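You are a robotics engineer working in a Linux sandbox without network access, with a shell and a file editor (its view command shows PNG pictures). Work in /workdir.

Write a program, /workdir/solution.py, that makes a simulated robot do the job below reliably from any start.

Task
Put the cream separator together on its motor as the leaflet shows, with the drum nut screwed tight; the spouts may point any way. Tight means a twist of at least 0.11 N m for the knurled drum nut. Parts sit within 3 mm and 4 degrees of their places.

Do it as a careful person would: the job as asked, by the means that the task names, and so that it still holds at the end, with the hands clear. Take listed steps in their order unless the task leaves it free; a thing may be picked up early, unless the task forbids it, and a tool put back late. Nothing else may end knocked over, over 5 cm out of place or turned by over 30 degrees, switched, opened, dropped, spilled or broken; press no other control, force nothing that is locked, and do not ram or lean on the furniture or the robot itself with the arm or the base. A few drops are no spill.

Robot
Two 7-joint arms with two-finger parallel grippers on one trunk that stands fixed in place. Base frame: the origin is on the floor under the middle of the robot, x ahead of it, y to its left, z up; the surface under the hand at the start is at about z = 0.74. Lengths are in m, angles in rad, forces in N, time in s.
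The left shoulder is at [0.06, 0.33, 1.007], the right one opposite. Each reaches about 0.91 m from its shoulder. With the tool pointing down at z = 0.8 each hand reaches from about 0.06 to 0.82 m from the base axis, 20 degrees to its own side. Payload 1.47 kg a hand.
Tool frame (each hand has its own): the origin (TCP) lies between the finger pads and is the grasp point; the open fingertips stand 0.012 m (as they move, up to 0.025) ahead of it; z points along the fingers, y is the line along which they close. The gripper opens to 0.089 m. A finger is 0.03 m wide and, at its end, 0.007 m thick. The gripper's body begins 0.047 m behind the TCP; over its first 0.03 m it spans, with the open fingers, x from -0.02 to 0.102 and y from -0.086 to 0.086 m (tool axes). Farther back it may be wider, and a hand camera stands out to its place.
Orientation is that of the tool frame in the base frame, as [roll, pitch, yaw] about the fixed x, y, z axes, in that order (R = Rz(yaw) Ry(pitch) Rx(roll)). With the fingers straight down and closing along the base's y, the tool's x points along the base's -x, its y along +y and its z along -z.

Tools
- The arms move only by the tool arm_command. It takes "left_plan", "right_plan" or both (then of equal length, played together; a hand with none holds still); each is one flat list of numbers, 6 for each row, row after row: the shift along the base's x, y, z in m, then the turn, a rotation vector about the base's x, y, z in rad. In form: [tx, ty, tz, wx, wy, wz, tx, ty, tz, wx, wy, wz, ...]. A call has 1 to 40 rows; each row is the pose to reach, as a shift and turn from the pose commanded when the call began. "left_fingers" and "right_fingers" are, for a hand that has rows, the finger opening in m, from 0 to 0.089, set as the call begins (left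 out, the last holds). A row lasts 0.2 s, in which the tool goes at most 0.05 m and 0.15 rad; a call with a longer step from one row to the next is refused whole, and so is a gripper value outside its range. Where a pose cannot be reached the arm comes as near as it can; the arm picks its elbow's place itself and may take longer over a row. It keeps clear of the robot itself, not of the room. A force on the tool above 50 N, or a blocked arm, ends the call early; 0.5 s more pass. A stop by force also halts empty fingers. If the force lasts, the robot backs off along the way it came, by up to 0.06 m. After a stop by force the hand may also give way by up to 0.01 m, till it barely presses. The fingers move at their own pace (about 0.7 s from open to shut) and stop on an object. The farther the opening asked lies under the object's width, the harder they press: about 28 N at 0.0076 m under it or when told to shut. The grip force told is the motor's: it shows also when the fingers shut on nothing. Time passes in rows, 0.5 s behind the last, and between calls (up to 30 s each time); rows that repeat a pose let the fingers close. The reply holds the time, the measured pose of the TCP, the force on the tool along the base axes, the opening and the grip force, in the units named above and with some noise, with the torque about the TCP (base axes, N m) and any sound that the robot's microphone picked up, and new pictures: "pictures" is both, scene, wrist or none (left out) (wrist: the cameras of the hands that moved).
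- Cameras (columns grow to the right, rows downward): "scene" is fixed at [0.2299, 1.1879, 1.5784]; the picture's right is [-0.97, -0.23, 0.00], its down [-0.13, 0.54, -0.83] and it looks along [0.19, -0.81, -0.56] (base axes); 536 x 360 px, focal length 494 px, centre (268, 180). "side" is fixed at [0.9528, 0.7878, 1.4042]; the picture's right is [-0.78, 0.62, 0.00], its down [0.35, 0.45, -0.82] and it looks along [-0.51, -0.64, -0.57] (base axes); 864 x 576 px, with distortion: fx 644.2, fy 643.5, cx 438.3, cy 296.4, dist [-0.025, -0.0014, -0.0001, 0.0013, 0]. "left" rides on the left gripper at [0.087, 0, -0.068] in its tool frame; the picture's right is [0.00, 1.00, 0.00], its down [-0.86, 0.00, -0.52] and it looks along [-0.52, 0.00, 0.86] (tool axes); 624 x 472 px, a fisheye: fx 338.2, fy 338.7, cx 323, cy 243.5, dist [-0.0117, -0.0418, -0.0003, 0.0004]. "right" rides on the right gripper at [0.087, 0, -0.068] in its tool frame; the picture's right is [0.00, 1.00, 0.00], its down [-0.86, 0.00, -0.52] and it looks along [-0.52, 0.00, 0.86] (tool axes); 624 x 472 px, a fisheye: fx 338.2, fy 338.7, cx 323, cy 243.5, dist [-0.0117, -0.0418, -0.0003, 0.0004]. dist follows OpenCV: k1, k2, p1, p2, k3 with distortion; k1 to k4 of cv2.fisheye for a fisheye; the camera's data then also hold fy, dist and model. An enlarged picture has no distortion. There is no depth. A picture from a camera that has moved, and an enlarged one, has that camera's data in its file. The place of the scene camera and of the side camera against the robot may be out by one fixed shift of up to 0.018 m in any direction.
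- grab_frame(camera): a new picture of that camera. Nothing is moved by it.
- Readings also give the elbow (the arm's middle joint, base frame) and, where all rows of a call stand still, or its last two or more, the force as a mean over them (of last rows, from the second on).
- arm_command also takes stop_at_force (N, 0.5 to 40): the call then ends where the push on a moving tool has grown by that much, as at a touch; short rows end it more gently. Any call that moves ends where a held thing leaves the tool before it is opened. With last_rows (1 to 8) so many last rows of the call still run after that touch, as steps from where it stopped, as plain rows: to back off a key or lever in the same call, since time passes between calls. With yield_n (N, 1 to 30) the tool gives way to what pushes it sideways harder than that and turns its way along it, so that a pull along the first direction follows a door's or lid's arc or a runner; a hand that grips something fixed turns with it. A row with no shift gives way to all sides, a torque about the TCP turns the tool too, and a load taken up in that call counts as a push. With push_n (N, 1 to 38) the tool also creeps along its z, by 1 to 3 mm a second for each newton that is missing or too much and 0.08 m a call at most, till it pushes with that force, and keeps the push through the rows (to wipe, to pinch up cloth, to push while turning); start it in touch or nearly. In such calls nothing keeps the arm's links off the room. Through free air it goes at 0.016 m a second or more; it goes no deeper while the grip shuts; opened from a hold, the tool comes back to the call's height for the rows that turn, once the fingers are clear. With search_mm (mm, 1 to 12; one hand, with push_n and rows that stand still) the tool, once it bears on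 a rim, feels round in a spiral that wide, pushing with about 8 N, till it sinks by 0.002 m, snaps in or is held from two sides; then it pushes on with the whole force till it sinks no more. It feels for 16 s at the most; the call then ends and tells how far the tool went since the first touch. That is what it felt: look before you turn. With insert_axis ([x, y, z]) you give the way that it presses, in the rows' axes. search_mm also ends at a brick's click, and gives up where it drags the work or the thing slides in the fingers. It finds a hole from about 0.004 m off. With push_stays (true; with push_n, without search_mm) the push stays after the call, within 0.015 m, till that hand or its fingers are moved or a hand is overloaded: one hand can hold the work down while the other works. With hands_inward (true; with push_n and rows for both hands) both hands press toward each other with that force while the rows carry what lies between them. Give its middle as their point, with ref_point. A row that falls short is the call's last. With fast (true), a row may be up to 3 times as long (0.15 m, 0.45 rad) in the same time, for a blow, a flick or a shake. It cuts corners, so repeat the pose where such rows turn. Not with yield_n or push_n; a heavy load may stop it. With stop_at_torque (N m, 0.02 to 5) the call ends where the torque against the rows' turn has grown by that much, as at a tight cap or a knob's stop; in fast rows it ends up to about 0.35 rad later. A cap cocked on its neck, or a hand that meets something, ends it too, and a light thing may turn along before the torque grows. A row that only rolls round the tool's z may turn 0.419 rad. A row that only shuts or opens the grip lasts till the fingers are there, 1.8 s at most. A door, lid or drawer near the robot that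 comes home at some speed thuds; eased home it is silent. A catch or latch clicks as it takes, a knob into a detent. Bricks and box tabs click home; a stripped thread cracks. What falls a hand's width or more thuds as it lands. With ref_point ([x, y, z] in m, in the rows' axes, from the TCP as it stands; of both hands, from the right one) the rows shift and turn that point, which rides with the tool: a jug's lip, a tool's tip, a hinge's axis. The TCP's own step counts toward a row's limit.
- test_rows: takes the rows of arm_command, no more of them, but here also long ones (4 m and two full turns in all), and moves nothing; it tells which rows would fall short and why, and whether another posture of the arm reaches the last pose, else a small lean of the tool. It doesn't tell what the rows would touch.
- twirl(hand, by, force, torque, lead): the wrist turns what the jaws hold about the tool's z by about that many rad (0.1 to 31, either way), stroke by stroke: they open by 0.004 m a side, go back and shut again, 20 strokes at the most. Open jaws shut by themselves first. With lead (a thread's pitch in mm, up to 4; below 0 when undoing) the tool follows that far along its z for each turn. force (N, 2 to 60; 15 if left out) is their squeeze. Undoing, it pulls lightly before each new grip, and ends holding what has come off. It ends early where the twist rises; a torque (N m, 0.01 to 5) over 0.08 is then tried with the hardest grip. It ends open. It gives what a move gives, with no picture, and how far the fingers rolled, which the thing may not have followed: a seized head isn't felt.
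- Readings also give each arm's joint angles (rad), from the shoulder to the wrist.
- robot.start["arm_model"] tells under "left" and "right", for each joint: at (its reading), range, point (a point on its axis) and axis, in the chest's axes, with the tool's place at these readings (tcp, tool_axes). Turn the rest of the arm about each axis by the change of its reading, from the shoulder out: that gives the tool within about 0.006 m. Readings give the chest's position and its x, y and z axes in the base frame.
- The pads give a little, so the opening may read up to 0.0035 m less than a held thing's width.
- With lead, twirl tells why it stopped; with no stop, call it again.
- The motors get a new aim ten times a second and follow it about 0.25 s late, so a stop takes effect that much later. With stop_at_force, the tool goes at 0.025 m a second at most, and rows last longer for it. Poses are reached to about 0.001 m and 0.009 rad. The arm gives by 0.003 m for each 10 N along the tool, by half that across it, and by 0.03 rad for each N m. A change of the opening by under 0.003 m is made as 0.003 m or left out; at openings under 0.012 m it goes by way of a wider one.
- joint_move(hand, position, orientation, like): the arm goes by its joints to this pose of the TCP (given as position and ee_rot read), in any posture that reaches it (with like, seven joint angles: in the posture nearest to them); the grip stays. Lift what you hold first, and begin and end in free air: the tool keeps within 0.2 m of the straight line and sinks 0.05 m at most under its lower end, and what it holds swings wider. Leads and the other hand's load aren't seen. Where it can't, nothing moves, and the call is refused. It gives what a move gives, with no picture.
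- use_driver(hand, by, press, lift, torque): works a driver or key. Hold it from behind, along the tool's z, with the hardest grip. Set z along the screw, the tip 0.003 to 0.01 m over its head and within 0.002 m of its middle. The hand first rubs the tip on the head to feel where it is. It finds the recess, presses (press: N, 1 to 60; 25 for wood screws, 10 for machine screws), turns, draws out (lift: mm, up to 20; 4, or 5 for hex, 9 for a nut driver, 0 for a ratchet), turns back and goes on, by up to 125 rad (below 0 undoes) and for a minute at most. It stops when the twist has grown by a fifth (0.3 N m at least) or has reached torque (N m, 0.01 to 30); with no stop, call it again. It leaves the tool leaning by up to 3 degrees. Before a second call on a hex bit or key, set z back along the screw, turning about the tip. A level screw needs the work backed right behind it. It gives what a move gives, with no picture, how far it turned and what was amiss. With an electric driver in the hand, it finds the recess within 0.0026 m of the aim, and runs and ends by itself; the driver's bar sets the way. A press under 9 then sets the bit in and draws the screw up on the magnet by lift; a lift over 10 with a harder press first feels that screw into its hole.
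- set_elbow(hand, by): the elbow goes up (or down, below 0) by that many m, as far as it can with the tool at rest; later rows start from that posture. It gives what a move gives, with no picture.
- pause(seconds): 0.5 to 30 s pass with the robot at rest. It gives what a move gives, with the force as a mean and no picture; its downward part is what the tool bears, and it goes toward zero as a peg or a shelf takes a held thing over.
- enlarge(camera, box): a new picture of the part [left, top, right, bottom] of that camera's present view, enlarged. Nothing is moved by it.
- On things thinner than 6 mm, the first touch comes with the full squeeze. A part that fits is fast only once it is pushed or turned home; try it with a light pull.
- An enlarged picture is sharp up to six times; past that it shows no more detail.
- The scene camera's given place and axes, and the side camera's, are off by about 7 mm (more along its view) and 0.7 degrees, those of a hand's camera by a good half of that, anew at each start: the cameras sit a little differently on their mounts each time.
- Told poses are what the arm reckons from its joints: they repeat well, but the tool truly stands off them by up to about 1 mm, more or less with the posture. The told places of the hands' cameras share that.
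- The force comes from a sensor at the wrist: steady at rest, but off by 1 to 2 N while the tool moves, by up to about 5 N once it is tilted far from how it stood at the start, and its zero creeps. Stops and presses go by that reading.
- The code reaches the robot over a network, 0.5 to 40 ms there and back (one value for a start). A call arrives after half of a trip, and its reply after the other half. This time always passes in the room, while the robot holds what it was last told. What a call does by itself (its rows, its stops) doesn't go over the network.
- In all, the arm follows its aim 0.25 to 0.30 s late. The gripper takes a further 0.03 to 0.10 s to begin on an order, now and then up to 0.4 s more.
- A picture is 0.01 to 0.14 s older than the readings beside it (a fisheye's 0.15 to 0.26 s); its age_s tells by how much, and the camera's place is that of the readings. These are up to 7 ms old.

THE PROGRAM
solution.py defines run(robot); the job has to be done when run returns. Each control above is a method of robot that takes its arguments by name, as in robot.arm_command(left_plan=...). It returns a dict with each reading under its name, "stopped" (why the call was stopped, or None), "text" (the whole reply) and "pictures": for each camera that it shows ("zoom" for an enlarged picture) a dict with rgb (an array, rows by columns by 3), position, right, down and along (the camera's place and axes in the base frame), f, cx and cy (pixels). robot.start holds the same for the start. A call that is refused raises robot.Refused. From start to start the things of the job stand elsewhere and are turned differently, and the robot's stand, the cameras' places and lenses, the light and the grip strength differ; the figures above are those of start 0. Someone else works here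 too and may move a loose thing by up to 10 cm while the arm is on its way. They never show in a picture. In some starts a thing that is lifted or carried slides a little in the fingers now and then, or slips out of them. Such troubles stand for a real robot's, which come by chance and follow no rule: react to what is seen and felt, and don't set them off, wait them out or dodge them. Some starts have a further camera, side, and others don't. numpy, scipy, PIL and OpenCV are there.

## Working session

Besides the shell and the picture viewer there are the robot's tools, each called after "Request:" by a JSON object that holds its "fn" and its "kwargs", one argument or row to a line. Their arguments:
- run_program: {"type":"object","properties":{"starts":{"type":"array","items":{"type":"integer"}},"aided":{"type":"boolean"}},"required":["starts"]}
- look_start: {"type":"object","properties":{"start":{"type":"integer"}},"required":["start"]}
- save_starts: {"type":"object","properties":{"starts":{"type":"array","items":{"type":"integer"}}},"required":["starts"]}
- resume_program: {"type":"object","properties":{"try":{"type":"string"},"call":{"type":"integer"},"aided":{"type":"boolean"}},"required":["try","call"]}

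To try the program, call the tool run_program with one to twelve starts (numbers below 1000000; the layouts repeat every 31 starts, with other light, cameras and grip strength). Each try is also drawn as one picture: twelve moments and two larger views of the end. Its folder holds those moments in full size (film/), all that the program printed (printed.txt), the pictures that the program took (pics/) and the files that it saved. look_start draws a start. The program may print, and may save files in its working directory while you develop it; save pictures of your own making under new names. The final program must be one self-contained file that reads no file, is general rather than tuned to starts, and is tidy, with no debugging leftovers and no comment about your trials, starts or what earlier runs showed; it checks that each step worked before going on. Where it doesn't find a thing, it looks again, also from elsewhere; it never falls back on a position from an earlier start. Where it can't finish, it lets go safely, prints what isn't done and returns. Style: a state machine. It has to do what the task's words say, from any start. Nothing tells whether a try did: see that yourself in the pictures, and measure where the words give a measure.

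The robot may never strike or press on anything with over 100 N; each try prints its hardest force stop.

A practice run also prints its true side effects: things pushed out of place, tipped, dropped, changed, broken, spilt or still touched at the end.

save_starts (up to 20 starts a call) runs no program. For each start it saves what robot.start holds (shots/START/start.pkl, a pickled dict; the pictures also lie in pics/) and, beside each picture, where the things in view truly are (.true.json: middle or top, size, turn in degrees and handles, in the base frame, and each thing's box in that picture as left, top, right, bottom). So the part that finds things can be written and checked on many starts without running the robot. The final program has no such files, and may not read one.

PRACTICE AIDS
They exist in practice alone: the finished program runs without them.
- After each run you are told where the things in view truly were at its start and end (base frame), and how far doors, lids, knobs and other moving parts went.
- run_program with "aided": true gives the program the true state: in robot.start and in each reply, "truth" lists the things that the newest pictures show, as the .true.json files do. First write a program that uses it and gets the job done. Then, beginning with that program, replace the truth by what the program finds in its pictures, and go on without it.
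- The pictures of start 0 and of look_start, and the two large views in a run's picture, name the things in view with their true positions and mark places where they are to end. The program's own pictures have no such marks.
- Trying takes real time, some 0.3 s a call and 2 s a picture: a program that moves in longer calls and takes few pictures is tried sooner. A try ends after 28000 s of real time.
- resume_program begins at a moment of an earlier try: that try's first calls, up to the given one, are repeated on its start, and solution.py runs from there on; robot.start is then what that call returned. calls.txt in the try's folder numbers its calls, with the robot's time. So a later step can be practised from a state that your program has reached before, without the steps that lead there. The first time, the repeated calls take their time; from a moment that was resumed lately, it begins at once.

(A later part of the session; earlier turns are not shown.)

Request:
{"fn": "resume_program", "kwargs": {
  "try": "032_start223",
  "call": 397,
  "aided": true
}}

```text
start 223: the program ran to its end; ended at 702 s after 37 calls; force stops 0; side effects: none; picture: runs/033_start223/film.png
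truly, at the start (base frame, m): drum base middle [0.42, 0.229, 0.778], turned -71.0 degrees; drum cone middle [0.444, -0.007, 0.752], turned 62.0 degrees; drum cone middle [0.505, 0.338, 0.752], turned 95.0 degrees; drum cone middle [0.597, 0.322, 0.752], turned -45.0 degrees; drum hood middle [0.598, 0.169, 0.768], turned -87.0 degrees; skim milk spout middle [0.756, 0.363, 0.756], turned 115.0 degrees; cream spout middle [0.491, -0.174, 0.756], turned -73.0 degrees; float chamber middle [0.507, -0.446, 0.757], turned 53.0 degrees; float middle [0.703, 0.138, 0.746], turned -167.0 degrees; milk hopper middle [0.741, -0.354, 0.769], turned 95.0 degrees; hopper plug middle [0.69, -0.055, 0.772], turned 130.0 degrees; knurled drum nut middle [0.463, 0.12, 0.746], turned -112.0 degrees; round block middle [0.685, -0.13, 0.75], turned -90.0 degrees
truly, at the end (base frame, m): drum base middle [0.586, 0.025, 0.842], turned -88.0 degrees; drum cone middle [0.586, 0.026, 0.826], turned 34.0 degrees; drum cone middle [0.586, 0.025, 0.846], turned 78.0 degrees; drum cone middle [0.586, 0.026, 0.836], turned -59.0 degrees; drum hood middle [0.586, 0.025, 0.84], turned -101.0 degrees; skim milk spout middle [0.569, 0.056, 0.842], turned 117.0 degrees; cream spout middle [0.574, 0.006, 0.868], turned -118.0 degrees; float chamber middle [0.585, 0.026, 0.895], turned 61.0 degrees; float middle [0.586, 0.028, 0.894], turned 173.0 degrees; milk hopper middle [0.585, 0.025, 0.935], turned 90.0 degrees; hopper plug middle [0.585, 0.025, 0.949], turned 123.0 degrees; knurled drum nut middle [0.586, 0.025, 0.875], turned -145.0 degrees; round block middle [0.685, -0.13, 0.75], turned -90.0 degrees; separator leaflet middle [0.88, 0.002, 0.873], turned -97.0 degrees
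 y90.0 plug [  0.  -1. 960.] y123.0
down [ 585.3   26.1 1009.3] [-0.5 -0.9  2.4] chamber [  0.   1. 895.] y61.0 float [  1.   3. 894.] y173.0 hopper [  0.   0. 935.] y90.0 plug [  0.   0. 953.] y123.0
down [ 586.1   25.  1009.6] [-0.1 -0.6  5.3] chamber [  0.   1. 895.] y61.0 float [  1.   3. 894.] y173.0 hopper [  0.   0. 935.] y90.0 plug [  1.  -1. 953.] y123.0
down [ 585.3   25.5 1009.3] [-0.3 -0.4  7.2] chamber [  0.   1. 895.] y61.0 float [  1.   3. 894.] y173.0 hopper [  0.   0. 935.] y90.0 plug [  0.  -1. 953.] y123.0
down [ 585.3   25.1 1007.4] [-0.1 -0.2  8.6] chamber [  0.   1. 895.] y61.0 float [  1.   3. 894.] y173.0 hopper [  0.   0. 935.] y90.0 plug [  0.  -1. 951.] y123.0
down [ 585.5   25.4 1007.3] [-1.1 -0.5 10.8] chamber [  0.   1. 895.] y61.0 float [  1.   3. 894.] y173.0 hopper [  0.   0. 935.] y90.0 plug [  0.  -1. 951.] y123.0
down [ 584.9   25.5 1006.6] [-1.2  0.  13.4] chamber [  0.   1. 895.] y61.0 float [  1.   3. 894.] y173.0 hopper [  0.   0. 935.] y90.0 plug [  0.  -1. 950.] y123.0
down [ 585.9   25.6 1005.1] [-1.8 -0.2 14.8] chamber [  0.   1. 895.] y61.0 float [  1.   3. 894.] y173.0 hopper [  0.   0. 935.] y90.0 plug [  1.  -1. 949.] y123.0
down [ 585.7   25.7 1005. ] [-2.   0.5 17.1] chamber [  0.   1. 895.] y61.0 float [  1.   3. 894.] y173.0 hopper [  0.   0. 935.] y90.0 plug [  1.  -1. 949.] y123.0
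down [ 585.7   25.7 1005. ] [-3.   1.2 20.7] chamber [  0.   1. 895.] y61.0 float [  1.   3. 894.] y173.0 hopper [  0.   0. 935.] y90.0 plug [  1.  -1. 949.] y123.0
up [ 585.2   25.5 1004.9] [-1.5  1.2 16.8] chamber [  0.   1. 895.] y61.0 float [  1.   3. 894.] y173.0 hopper [  0.   0. 935.] y90.0 plug [  0.  -1. 948.] y123.0
up [ 585.2   25.5 1004.8] [-1.6  0.9 13.5] chamber [  0.   1. 895.] y61.0 float [  1.   3. 894.] y173.0 hopper [  0.   0. 935.] y90.0 plug [  0.  -1. 948.] y123.0
up [ 585.2   25.4 1004.8] [-0.7  0.2  9.8] chamber [  0.   1. 895.] y61.0 float [  1.   3. 894.] y173.0 hopper [  0.   0. 935.] y90.0 plug [  0.  -1. 948.] y123.0
up [ 585.3   25.4 1004.8] [-1.2 -0.4  6.3] chamber [  0.   1. 895.] y61.0 float [  1.   3. 894.] y173.0 hopper [  0.   0. 935.] y90.0 plug [  0.  -1. 948.] y123.0
up [ 585.4   25.5 1004.8] [-0.2 -0.8  3. ] chamber [  0.   1. 895.] y61.0 float [  1.   3. 894.] y173.0 hopper [  0.   0. 935.] y90.0 plug [  0.  -1. 948.] y123.0
end [ 584.8   24.5 1033. ] [ 0.1 -1.   0.7] chamber [  0.   1. 895.] y61.0 float [  1.   3. 894.] y173.0 hopper [  0.   0. 935.] y90.0 plug [  0.   0. 949.] y123.0
```

```bash
cd /workdir && ./build.sh final && cmp solution.py dev/solution_032.py && echo same && wc -l solution.py dev/p*.py && cat build.sh
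```

```text
same
  2052 solution.py
   645 dev/p1_vision.py
   259 dev/p2_arm.py
   569 dev/p3_bench.py
   579 dev/p4_job.py
  4104 total
#!/bin/sh
cd /workdir; cat dev/p1_vision.py dev/p2_arm.py dev/p3_bench.py dev/p4_job.py > dev/sol.py
if [ "$1" = final ]; then cp dev/sol.py solution.py; else cat dev/sol.py dev/dbg.py > solution.py; fi
python3 -c "import solution"
```

```bash
cd /workdir && cat dev/p4_job.py
```

```text
# ------------------------------------------------------------------ the job

class Job:
    """The state machine.  Each state is a method that returns the next one.

    find_motor > calibrate > survey, then for each part
        choose > approach > grip > carry > seat > (tighten | press) > check,
    and at last finish.  A part that is in the way, or that has fallen over,
    goes from grip to set_down instead.  A part that check finds out of place
    goes through regrip, centre or nudge.  Trouble anywhere leads to recover,
    and from there to set_down, revisit, survey and seek, or in the end to give_up."""
    TRIES = 10
    # Places from which to look for the motor (ahead of the hand's parking place, inward from it).
    FIRST_LOOKS = [(0.06, 0.13), (0.14, 0.03)]
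    # Places over the table (ahead of the motor, beside it, the hand's lean), round by round.
    LOOKOUTS = [((-0.13, 0.27, 0.2), (-0.03, 0.27, 0.65)),
                ((-0.10, 0.36, 0.35), (0.0, 0.14, 0.5)),
                ((-0.16, 0.12, -0.1), (0.06, 0.30, 0.1))]
    # Poses about the motor (ahead, beside, height, side of the camera, lean).
    SIGHTS = [(0, 0, 0.14, 1.8, 0), (0, 0.04, 0.15, 0, 0), (0, 0, 0.14, -1.8, 0),
              (-0.02, -0.05, 0.26, -0.9, 0.25), (-0.02, 0, 0.25, 0.9, 0.25)]
    # Where a part is aimed at each try to seat it, beside the place that was seen.
    AIMS = np.array([(0, 0, 0), (0, 0, 0), (1.5, 0, 0), (-0.8, 1.3, 0), (-0.8, -1.3, 0)]) * MM

    def __init__(self, robot):
        self.link = Link(robot)
        self.arms = [Arm(self.link, side) for side in ("left", "right")]
        self.steps = list(STEPS)
        self.bench = self.planner = self.plan = None
        self.part = None            # the part in work, where it was last seen or let go
        self.held = None            # how it sits in the hand
        self.delivered = False      # whether it has been brought over the motor
        self.clues = []             # places near which it may have fallen
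        self.sought = None          # the body that seek found last
        self.tight = False          # whether the nut has taken its torque
        self.offset = np.zeros(3)   # of the stack's top from the motor's axis
        self.troubles, self.shifts, self.failed = 0, 0, []

    @property
    def step(self):
        return self.plan.step

    @property
    def arm(self):
        return self.plan.arm

    def run(self):
        state = self.find_motor
        while state:
            try:
                state = state()
            except Trouble as trouble:
                print(f"{state.__name__}: {trouble}")
                self.troubles += 1
                if state in (self.give_up, self.finish):
                    break
                state = self.recover if self.troubles <= self.TRIES + 2 else self.give_up
        if self.steps:
            print("Not done:", ", ".join(step.shape.name for step in self.steps))

    # ---- moves and looks that the states share

    def again(self, state, why):
        """Counts a step that has to be done once more."""
        if self.troubles >= self.TRIES:
            raise Trouble(why)
        self.troubles += 1
        print(why)
        return state

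    def doubt(self, body):
        """Sees to it that only a look from close by takes this body for real again."""
        self.bench.doubted.append(body)
        self.clues.append(body.foot)

    def travel(self, arm, position, axes):
        """Goes to a pose by a clear way, and watches that a held part comes along."""
        load = self.load(arm)
        legs = self.planner.route(arm, position, axes, load)
        if not legs:
            raise Trouble(f"the {arm.side} arm finds no clear way")
        for leg in legs:
            arm.jump(*leg)
            if load is not None:
                self.expect_held()

    def visit(self, arm, position, axes):
        """Goes to a pose for looking, or as near as the arm reaches.  False where there is no way."""
        stop = self.planner.within_reach(arm, position, axes)
        legs = stop and self.planner.route(arm, *stop[:2])
        for leg in legs or ():
            arm.jump(*leg)
        return bool(legs)

    def load(self, arm):
        """The held part in the tool frame: as a disc, or as small balls while it is not upright."""
        if self.held is None or arm is not self.arm:
            return None
        body = self.held_body()
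        bulk = [[*body.foot, 0, body.shape.radius]]
        if body.tilt > 0.25:
            bulk = [[*point, 5 * MM, 0] for point in body.points()[::5]]
        balls = np.array(bulk + [[*point, 0.011, 0] for point in pipe_points(body)])
        balls[:, :3] = (balls[:, :3] - arm.position) @ arm.axes
        return balls

    def park(self, arm):
        if np.linalg.norm(arm.position - arm.parking[0]) > 0.01:
            self.travel(arm, *arm.parking)

    def hold(self, body):
        """Notes how the body sits in the hand."""
        arm = self.arm
        pipe = None if body.pipe is None else heading(body.pipe) @ arm.axes
        self.held = (body.foot - arm.position) @ arm.axes, body.axis @ arm.axes, pipe

    def held_body(self):
        foot, axis, pipe = self.held
        axes = self.arm.axes
        if pipe is not None:
            pipe = np.arctan2(*(axes @ pipe)[1::-1])
        return Body(self.step.shape, self.arm.position + axes @ foot, axes @ axis, pipe=pipe)

    def holding(self):
        return self.held is not None and abs(self.arm.opening - self.step.width) < 3.5 * MM

    def expect_held(self):
        if not self.holding():
            raise Trouble(f"the {self.step.shape.name} has left the fingers")
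        self.part = self.held_body()

    def measure_held(self):
        """Looks how the part sits in the fingers now.  False where the picture does not tell."""
        self.expect_held()
        arm, body = self.arm, self.held_body()
        view = arm.zoom(body.rings(), 6 * MM)
        x, y, z = arm.axes.T
        zero, pivot = np.zeros(3), arm.position + z * (fingertip(arm.opening) - 4 * MM)
        fits = [fit(view, body, np.array([[*x * slide, *zero], [*z * slide, *zero], [*zero, *y * swing],
                                          [*y * MM, *zero], [*zero, *x * 0.03]]), pivot)
                for slide, swing in ((2 * MM, 0.03), (9 * MM, 0.25))]
        body = likelier(*fits)
        if body.score > SURE:
            self.hold(body)
        return body.score > SURE

    def upright_pose(self, foot, phi=None):
        """The tool's pose at which the held part stands upright with its foot there."""
        axes = righting(self.held_body().axis) @ self.arm.axes
        if phi is not None:
            axes = turn((phi - camera_side(axes)) * UP) @ axes
        return foot - axes @ self.held[0], axes

    def close_on(self, body, position, axes):
        """Lowers the open fingers round the body, and shuts them if it is still there."""
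        arm, name = self.arm, body.shape.name
        if arm.slide(position, axes, step=0.005, stop_at_force=4) and arm.position[2] > position[2] + 1.5 * MM:
            raise Trouble(f"the fingers met something on the way down to the {name}")
        seen = locate(arm.zoom(body.rings(), 6 * MM), body, 3 * MM, self.bench.others(body), lean=0.01)
        if seen.score < SURE:
            raise Trouble(f"the {name} is no longer between the fingers")
        arm.fingers(0)
        self.hold(body)
        if not self.holding():
            raise Trouble(f"the fingers missed the {name}")

    def let_go(self, lift):
        """Opens the fingers and raises them by `lift`, and at least over the part's top."""
        arm, step = self.arm, self.step
        self.part, self.held = self.held_body(), None
        arm.fingers(step.width + (7.3 * MM if step.aside else 13 * MM))
        arm.slide(arm.position + max(lift, step.shape.height - step.tips + 0.015) * UP)

    def on_axis(self, height):
        """The point of the stack's axis at this height, as the working arm reckons it."""
        return self.arm.motor + self.offset + height * UP

    def come_over(self):
        """Takes a hand straight over the part on the stack, and the other out of the way."""
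        bench, step, part = self.bench, self.step, self.part
        self.plan = plan = self.planner.upright(step, part)
        position, axes = step.grip(Body(step.shape, self.on_axis(0)), plan.place, 0, plan.side)
        position[2] = max(bench.top, part.at(step.shape.height)[2]) + 0.05
        bench.loose.append(part)
        try:
            self.park(self.planner.other(plan.arm))
            self.travel(plan.arm, position, axes)
        finally:
            bench.loose.remove(part)

    def take_from_stack(self):
        arm, plan = self.arm, self.plan
        position, axes = self.step.grip(self.part, plan.place, plan.lean, plan.side)
        arm.fingers(self.step.gap)
        arm.slide(np.r_[position[:2], arm.position[2]], axes)
        self.close_on(self.part, position, axes)

    def inspect(self, height):
        """The part as it is seen on the stack, at that height or else somewhat higher and askew."""
        step = self.step
        hiders = [body for body in self.bench.stack if body.at(body.shape.height)[2] > TABLE + step.seat + 8 * MM]
        body = Body(step.shape, self.on_axis(height), pipe=self.part.pipe)
        view = self.arm.zoom(body.rings(), 6 * MM)
        fits = [locate(view, body.moved(higher * UP), reach, hiders, rise=higher + 2 * MM, lean=lean)
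                for reach, higher, lean in ((2.5 * MM, 0, 0.03), (5 * MM, 5 * MM, 0.15))]
        for seen in fits:
            if seen.score < CLEAR or seen.foot[2] < TABLE + step.home - 3 * MM:
                seen.score = 0
        return likelier(*fits)

    # ---- states: getting to know the table

    def find_motor(self):
        """Looks for the motor, from more places while it is not made out.  The hands first come down to
        where the forearms pass under the shelf, and the elbows come in from the wall."""
        views = [arm.look() for arm in self.arms]
        for arm in self.arms:
            arm.slide(np.r_[arm.position[:2], arm.parking[0][2]])
        for arm in self.arms:
            arm.go(arm.position, attitude(0))
        motor = find(views, MOTOR)
        for (ahead, inward), (arm, side) in itertools.product(self.FIRST_LOOKS, zip(self.arms, (1, -1))):
            if motor is None:
                arm.go(arm.parking[0] + [ahead, -side * inward, 0.04], attitude(0, 0.5))
                views.append(arm.look())
                motor = find(views, MOTOR)
        if motor is None:
            print("The motor was not found.")
            return None
        self.bench = Bench(motor)
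        self.planner = Planner(self.arms, self.bench)
        return self.calibrate

    def calibrate(self):
        """Each hand looks at the motor from several sides."""
        bench = self.bench
        for arm in self.arms:
            self.park(arm)
        for arm in [arm for arm in self.arms if arm.motor is None]:
            views, bearing = [], arm.chain.bearing(bench.motor.foot)
            for *place, phi, lean in self.SIGHTS:
                if self.visit(arm, bench.motor.foot + turn(bearing * UP) @ place, attitude(bearing + phi, lean)):
                    views.append(arm.zoom(bench.motor.rings()[24 * 6:], 14 * MM))
            self.park(arm)
            result = calibrate(views, bench.motor)
            if result is None:
                if self.planner.other(arm).motor is None:
                    self.bench = None
                raise Trouble(f"the {arm.side} camera does not make out the motor")
            arm.mount, arm.motor = result
        bench.place_motor(sum(arm.motor for arm in self.arms) / 2)
        return self.survey

    def survey(self):
        """Both hands look over the table, from more places while a part is missing."""
        bench, views = self.bench, []
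        shapes = [step.shape for step in self.steps]
        for lookouts in self.LOOKOUTS:
            for arm, side in zip(self.arms, (1, -1)):
                other = self.planner.other(arm)
                if abs(other.position[1] - bench.motor.foot[1]) < 0.2:
                    self.park(other)
                for ahead, beside, lean in lookouts:
                    place = bench.motor.foot + [ahead, side * beside, 0.29]
                    place[0] = max(place[0], arm.chain.shoulder[0] + 0.28 + 0.2 * lean)
                    if self.visit(arm, place, attitude(0, lean)):
                        views.append(arm.look())
            if not views:
                raise Trouble("neither hand gets to look over the table")
            bench.survey(views, shapes + [BLOCK], SURE if lookouts is self.LOOKOUTS[-1] else CLEAR)
            found = [body.shape for body in bench.loose if body.shape is not BLOCK]
            if self.clues and found.count(shapes[0]) < shapes.count(shapes[0]):
                return self.seek
            if len(found) == len(shapes):
                break
        return self.choose

    def seek(self):
        """Looks from close by, and from three sides, for a part that may have fallen in any way."""
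        bench, place, views = self.bench, self.clues[-1], []
        self.clues = [clue for clue in self.clues if apart(clue, place) > 0.05]
        arm = min(self.arms, key=lambda arm: apart(arm.chain.shoulder, place))
        self.park(self.planner.other(arm))
        arm.fingers(0.089)
        height = max(TABLE + 0.17, (bench.top + 0.09) * (apart(place, bench.motor.foot) < 0.2))
        for phi in arm.chain.bearing(place) + np.array([1.9, 0, -1.9]):
            if self.visit(arm, np.r_[place[:2], height] + 0.02 * heading(phi), attitude(phi)):
                views.append(arm.look())
        self.sought = bench.seek(views, self.steps[0].shape, place) if views else None
        if self.sought is None:
            return self.seek if self.clues else self.survey
        bench.loose.append(self.sought)
        return self.choose

    # ---- states: one part after the other

    def choose(self):
        """Plans the leaflet's next step or, where that cannot be done yet, what prepares it."""
        bench, planner, step = self.bench, self.planner, self.steps[0]
        bodies = sorted((body for body in bench.loose if body.shape is step.shape),
                        key=lambda body: (not body.fallen, apart(body.foot, bench.motor.foot)))
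        if not bodies:
            self.clues = [body.foot for body in bench.doubted] + ([self.part.foot] if self.part else [])
            bench.doubted = []
            raise Trouble(f"the {step.shape.name} was not found")
        body, failed = bodies[0], self.failed
        if step.shape is NUT and self.part and body.axis @ self.part.axis < 0:
            body.overturn()     # its two ends look alike, so it is taken to lie as it was left
        cramped = planner.cramped(self.steps) if step.shape is SKIM and self.troubles < 3 else []
        plan = next(filter(None, (planner.shifting(other, failed) for other in cramped)), None) \
            or planner.plan(step, body, failed) or planner.shifting(body, failed)
        if plan is None and body is not self.sought:
            bench.loose.remove(body)
            self.doubt(body)
            return self.again(self.seek, f"the {step.shape.name} seems to be shut in")
        plan = plan or planner.making_room(body, failed) \
            or Planner(self.arms, bench, least_room=-4 * MM).shifting(body, failed)
        if plan is None:
            raise Trouble(f"there is no way to take the {step.shape.name}")
        self.plan = plan
        if plan.shift:
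            return self.again(self.approach, f"the {plan.body.shape.name} has to be stood elsewhere first")
        return self.approach

    def approach(self):
        """Takes the hand over the part and makes sure of its place."""
        bench, plan, step, arm, body = self.bench, self.plan, self.step, self.arm, self.plan.body
        self.failed.append(plan)
        self.park(self.planner.other(arm))
        position, axes = step.grip(body, plan.pick, plan.lean, plan.side)
        arm.fingers(step.gap)
        self.travel(arm, position + step.hover(body), axes)
        if not bench.as_known(arm.look(), body):
            raise Trouble("something is no longer where it was seen")
        self.doubt(body)
        found = relocate(arm.zoom(body.rings(), 10 * MM), body, 9 * MM, bench.others(body))
        if found.score < CLEAR:
            raise Trouble(f"the {step.shape.name} is not under the hand")
        if found.tilt < 0.025:
            found = Body(found.shape, found.at(step.tips) - step.tips * UP, pipe=found.pipe)
        bench.loose.remove(body)
        self.part = found
        return self.grip

    def grip(self):
        arm, step, plan, body = self.arm, self.step, self.plan, self.part
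        position, axes = step.grip(body, plan.pick, plan.lean, plan.side)
        away = step.hover(body)
        arm.slide(position + away - 0.015 * unit(away), axes)
        self.close_on(body, position, axes)
        self.bench.doubted.pop()
        stopped = arm.slide(position + np.linalg.norm(away) * UP, step=0.02)
        if stopped:
            raise Trouble(stopped)
        self.expect_held()
        return self.set_down if plan.shift else self.carry

    def carry(self):
        above = self.on_axis(self.bench.top + 0.02 + self.step.aside / 6 - TABLE)
        self.travel(self.arm, *self.upright_pose(above, self.plan.place))
        return self.seat

    def seat(self):
        """Lowers the part onto the stack by touch, and lets go once it is guided."""
        arm, step, name = self.arm, self.step, self.step.shape.name
        self.delivered, self.tight = True, False
        clear = self.bench.top + 0.010 - TABLE
        lowest = {FLOAT: step.meets, NUT: step.seat - 5 * MM}.get(step.shape, step.seat - 2 * MM)
        for aim in self.AIMS:
            if not self.measure_held():
                raise Trouble(f"the {name} is not made out in the fingers")
            arm.slide(*self.upright_pose(self.on_axis(clear) + aim))
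            position, axes = self.upright_pose(self.on_axis(step.meets + 4 * MM) + aim)
            if not arm.slide(position, axes, step=0.004, stop_at_force=4):
                arm.slide(position - (step.meets + 4 * MM - lowest) * UP, axes, step=MM, stop_at_force=4)
            body = self.held_body()
            height = body.foot[2] - TABLE
            if step.shape is NUT and height < step.seat - 1.5 * MM and self.holding():
                body.overturn()
                self.hold(body)
                raise Trouble("the nut slides past the thread, so it is upside down")
            if height < step.guided or not self.holding():
                self.let_go(min(clear - step.guided, 0.03) + 0.015)
                return {NUT: self.tighten, PLUG: self.press}.get(step.shape, self.check)
            arm.slide(arm.position + (clear - height) * UP, step=0.01)
        raise Trouble(f"the {name} does not go onto its seat")

    def tighten(self):
        """One hand brakes the drum while the other screws the nut down."""
        self.plan = self.planner.upright(self.step, self.part)
        arm, brake = self.arm, self.planner.other(self.arm)
        self.park(arm)
        brakes = self.planner.brakes(brake)
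        if not brakes:
            raise Trouble("there is no room to hold the drum")
        touch, axes, out = brakes[0]
        brake.fingers(0)
        self.travel(brake, touch + 0.06 * out, axes)
        try:
            brake.slide(touch + 0.012 * out)
            idle = brake.force()
            brake.slide(touch - 0.008 * out, step=MM, stop_at_force=3)
            for _ in range(8):
                if (brake.force() - idle) @ out < BRAKE_FORCE:
                    brake.rows([*-1.5 * MM * out, 0, 0, 0])
            self.screw_down()
        finally:
            brake.slide(touch + 0.06 * out)
        return self.check

    def screw_down(self):
        arm, step = self.arm, self.step
        position, axes = step.grip(Body(NUT, self.on_axis(self.part.foot[2] - TABLE)), self.plan.place, 0)
        arm.fingers(step.gap)
        self.travel(arm, position + 0.05 * UP, axes)
        arm.slide(position, axes, step=0.005, stop_at_force=4)
        for _ in range(6):
            stopped = arm.twirl(12, NUT_TORQUE, NUT_PITCH_MM) or ""
            self.tight = "torque" in stopped
            if self.tight or "nothing" in stopped:
                break
            arm.slide(np.r_[position[:2], arm.position[2]], righting(-arm.axes[:, 2]) @ arm.axes)
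        arm.slide(position + 0.045 * UP)

    def press(self):
        """Pushes the plug home with shut fingers, in short steps that draw its head over its foot."""
        self.come_over()
        arm, step = self.arm, self.step
        plug = self.inspect(self.part.foot[2] - TABLE)
        if plug.score < SURE:
            raise Trouble("the plug does not stand in the hopper")
        head = plug.at(PLUG.height) + fingertip(0) * UP
        home = np.r_[plug.at(6 * MM)[:2], TABLE + step.seat + PLUG.height + fingertip(0)] \
            + SAG * heading(arm.chain.bearing(head))
        arm.fingers(0)
        arm.slide(head + 8 * MM * UP)
        idle = arm.force()
        arm.slide(head - 4 * MM * UP, step=0.0015, stop_at_force=3)
        heights = [np.inf, np.inf]
        for _ in range(22):
            heights.append(arm.position[2])
            short = PLUG_FORCE - (arm.reading("force") - idle)[2]
            if short < 2 or heights[-3] < min(heights[-1] + 0.3 * MM, home[2] + 1.2 * MM):
                break
            arm.rows([*(home - arm.position)[:2], -min(short * 0.25, 2.5) * MM, 0, 0, 0])
        for _ in range(12):
            if (arm.reading("force") - idle)[2] > 4:
                arm.rows([*(home - arm.position)[:2], 3 * MM, 0, 0, 0])
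        arm.slide(home + 0.03 * UP)
        arm.fingers(step.gap)
        return self.check

    def check(self):
        """Looks whether the part sits where it belongs, and goes on to the next."""
        step, name = self.step, self.step.shape.name
        body = self.inspect(step.home)
        if body.score < SURE:
            raise Trouble(f"the {name} is not seen on the motor")
        self.part = body
        error = body.foot - self.arm.motor - step.home * UP
        if abs(error[2]) > 2 * MM or body.tilt > 0.05:
            return self.again({NUT: self.tighten, PLUG: self.press}.get(step.shape, self.regrip),
                              f"the {name} is not down on its seat")
        if step.shape is NUT and not self.tight:
            return self.again(self.tighten, "the nut is not tight yet")
        if np.hypot(*error[:2]) > min(step.play + 0.3 * MM * self.shifts, 2.6 * MM):
            self.shifts += 1
            state = self.nudge if step.shape is FLOAT else self.centre
            return state if self.shifts < 6 else self.again(state, f"the {name} stays off the axis")
        self.bench.stack.append(Body(step.shape, self.bench.motor.foot + step.home * UP, pipe=body.pipe))
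        if step.shape in (SKIM, CREAM, CHAMBER, HOPPER):
            self.offset = 0.5 * np.r_[error[:2], 0]
        self.steps.pop(0)
        self.troubles, self.shifts, self.failed, self.clues, self.bench.doubted = 0, 0, [], [], []
        self.part, self.delivered = None, False
        return self.choose if self.steps else self.finish

    def finish(self):
        for arm in self.arms if self.planner else ():
            self.park(arm)
        return None

    # ---- states: putting things right

    def regrip(self):
        """Takes a part that sits askew in the fingers again, to seat it anew."""
        self.take_from_stack()
        self.arm.slide(self.arm.position + 0.01 * UP, step=0.005)
        return self.seat

    def centre(self):
        """Shifts a part that is down on its seat to the middle of its play."""
        arm = self.arm
        self.take_from_stack()
        arm.slide(arm.position + np.r_[(arm.motor - self.part.foot)[:2], 0], step=MM)
        self.let_go(0.045)
        return self.check

    def nudge(self):
        """Drags the float, which no open finger reaches in its cup, under the shut fingertips."""
        error = np.r_[(self.part.foot - self.arm.motor)[:2], 0]
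        self.come_over()
        arm = self.arm
        top = arm.motor + error + (self.step.seat + FLOAT.height + fingertip(0)) * UP
        arm.fingers(0)
        arm.slide(top + 0.015 * UP)
        arm.slide(top - 2 * MM * UP, step=MM, stop_at_force=2)
        arm.rows([0, 0, -0.7 * MM, 0, 0, 0])
        arm.slide(arm.position - error + SAG * heading(arm.chain.bearing(top)), step=MM)
        arm.slide(arm.position + 0.04 * UP)
        arm.fingers(self.step.gap)
        return self.check

    def set_down(self):
        """Stands the held part on a free spot of the table, or tips it onto its foot there."""
        arm, step = self.arm, self.step
        self.delivered = False
        near = (arm.parking[0] + [0.15, 0, 0] + arm.position) / 2
        for _ in range(2):
            self.measure_held()
            position, axes = self.planner.resting(arm, step, self.held_body(), near, self.load(arm))
            self.travel(arm, position + 0.05 * UP, axes)
        if not arm.slide(position + 0.012 * UP, axes, step=0.005, stop_at_force=4):
            arm.slide(position - MM * UP, axes, step=MM, stop_at_force=2)
        self.let_go(0.09)
        if self.troubles > self.TRIES:
            return self.finish
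        if self.part.tilt > 0.06:
            self.clues.append(self.part.foot)
            return self.survey
        self.bench.loose.append(Body(step.shape, [*self.part.foot[:2], TABLE], pipe=self.part.pipe))
        return self.choose

    def recover(self):
        """Frees the hand, and chooses where the job is taken up again."""
        if self.held is not None and not self.holding():
            last, self.part, self.held = self.part.foot, self.held_body(), None
            self.delivered = not self.plan.shift and apart(self.part.foot, self.arm.motor) < 0.06
            self.clues += list(np.linspace(self.part.foot, last, round(apart(self.part.foot, last) / 0.14) + 1))
        if self.plan:
            arm, lowest = self.arm, self.arm.position[2] - 0.03
            if self.held is None:
                arm.fingers(self.step.gap)
            else:
                lowest = self.held_body().points()[:, 2].min()
            rise = (self.bench.top + 0.02 if self.delivered else TABLE + 0.095) - lowest
            if rise > 0.005:
                arm.slide(arm.position + rise * UP)
        if self.holding():
            return self.set_down
        if self.troubles > self.TRIES:
            return self.finish
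        if self.bench is None:
            return self.find_motor
        if any(arm.motor is None for arm in self.arms):
            return self.calibrate
        return self.revisit if self.delivered else self.survey

    def revisit(self):
        """Looks whether a part that was lost from the hand or from sight is on the stack."""
        self.delivered = False
        self.part = Body(self.step.shape, self.on_axis(self.step.meets), pipe=self.part.pipe)
        self.come_over()
        self.delivered = self.inspect(self.step.home).score > SURE
        self.clues.append(self.part.foot)
        return self.check if self.delivered else self.survey

    def give_up(self):
        """Lowers what is still held until it rests on something, and lets go."""
        if self.holding():
            self.arm.slide(self.arm.position + (TABLE - self.held_body().foot[2]) * UP, step=0.005, stop_at_force=3)
            self.let_go(0.08)
        return self.finish


def run(robot):
    Job(robot).run()
```

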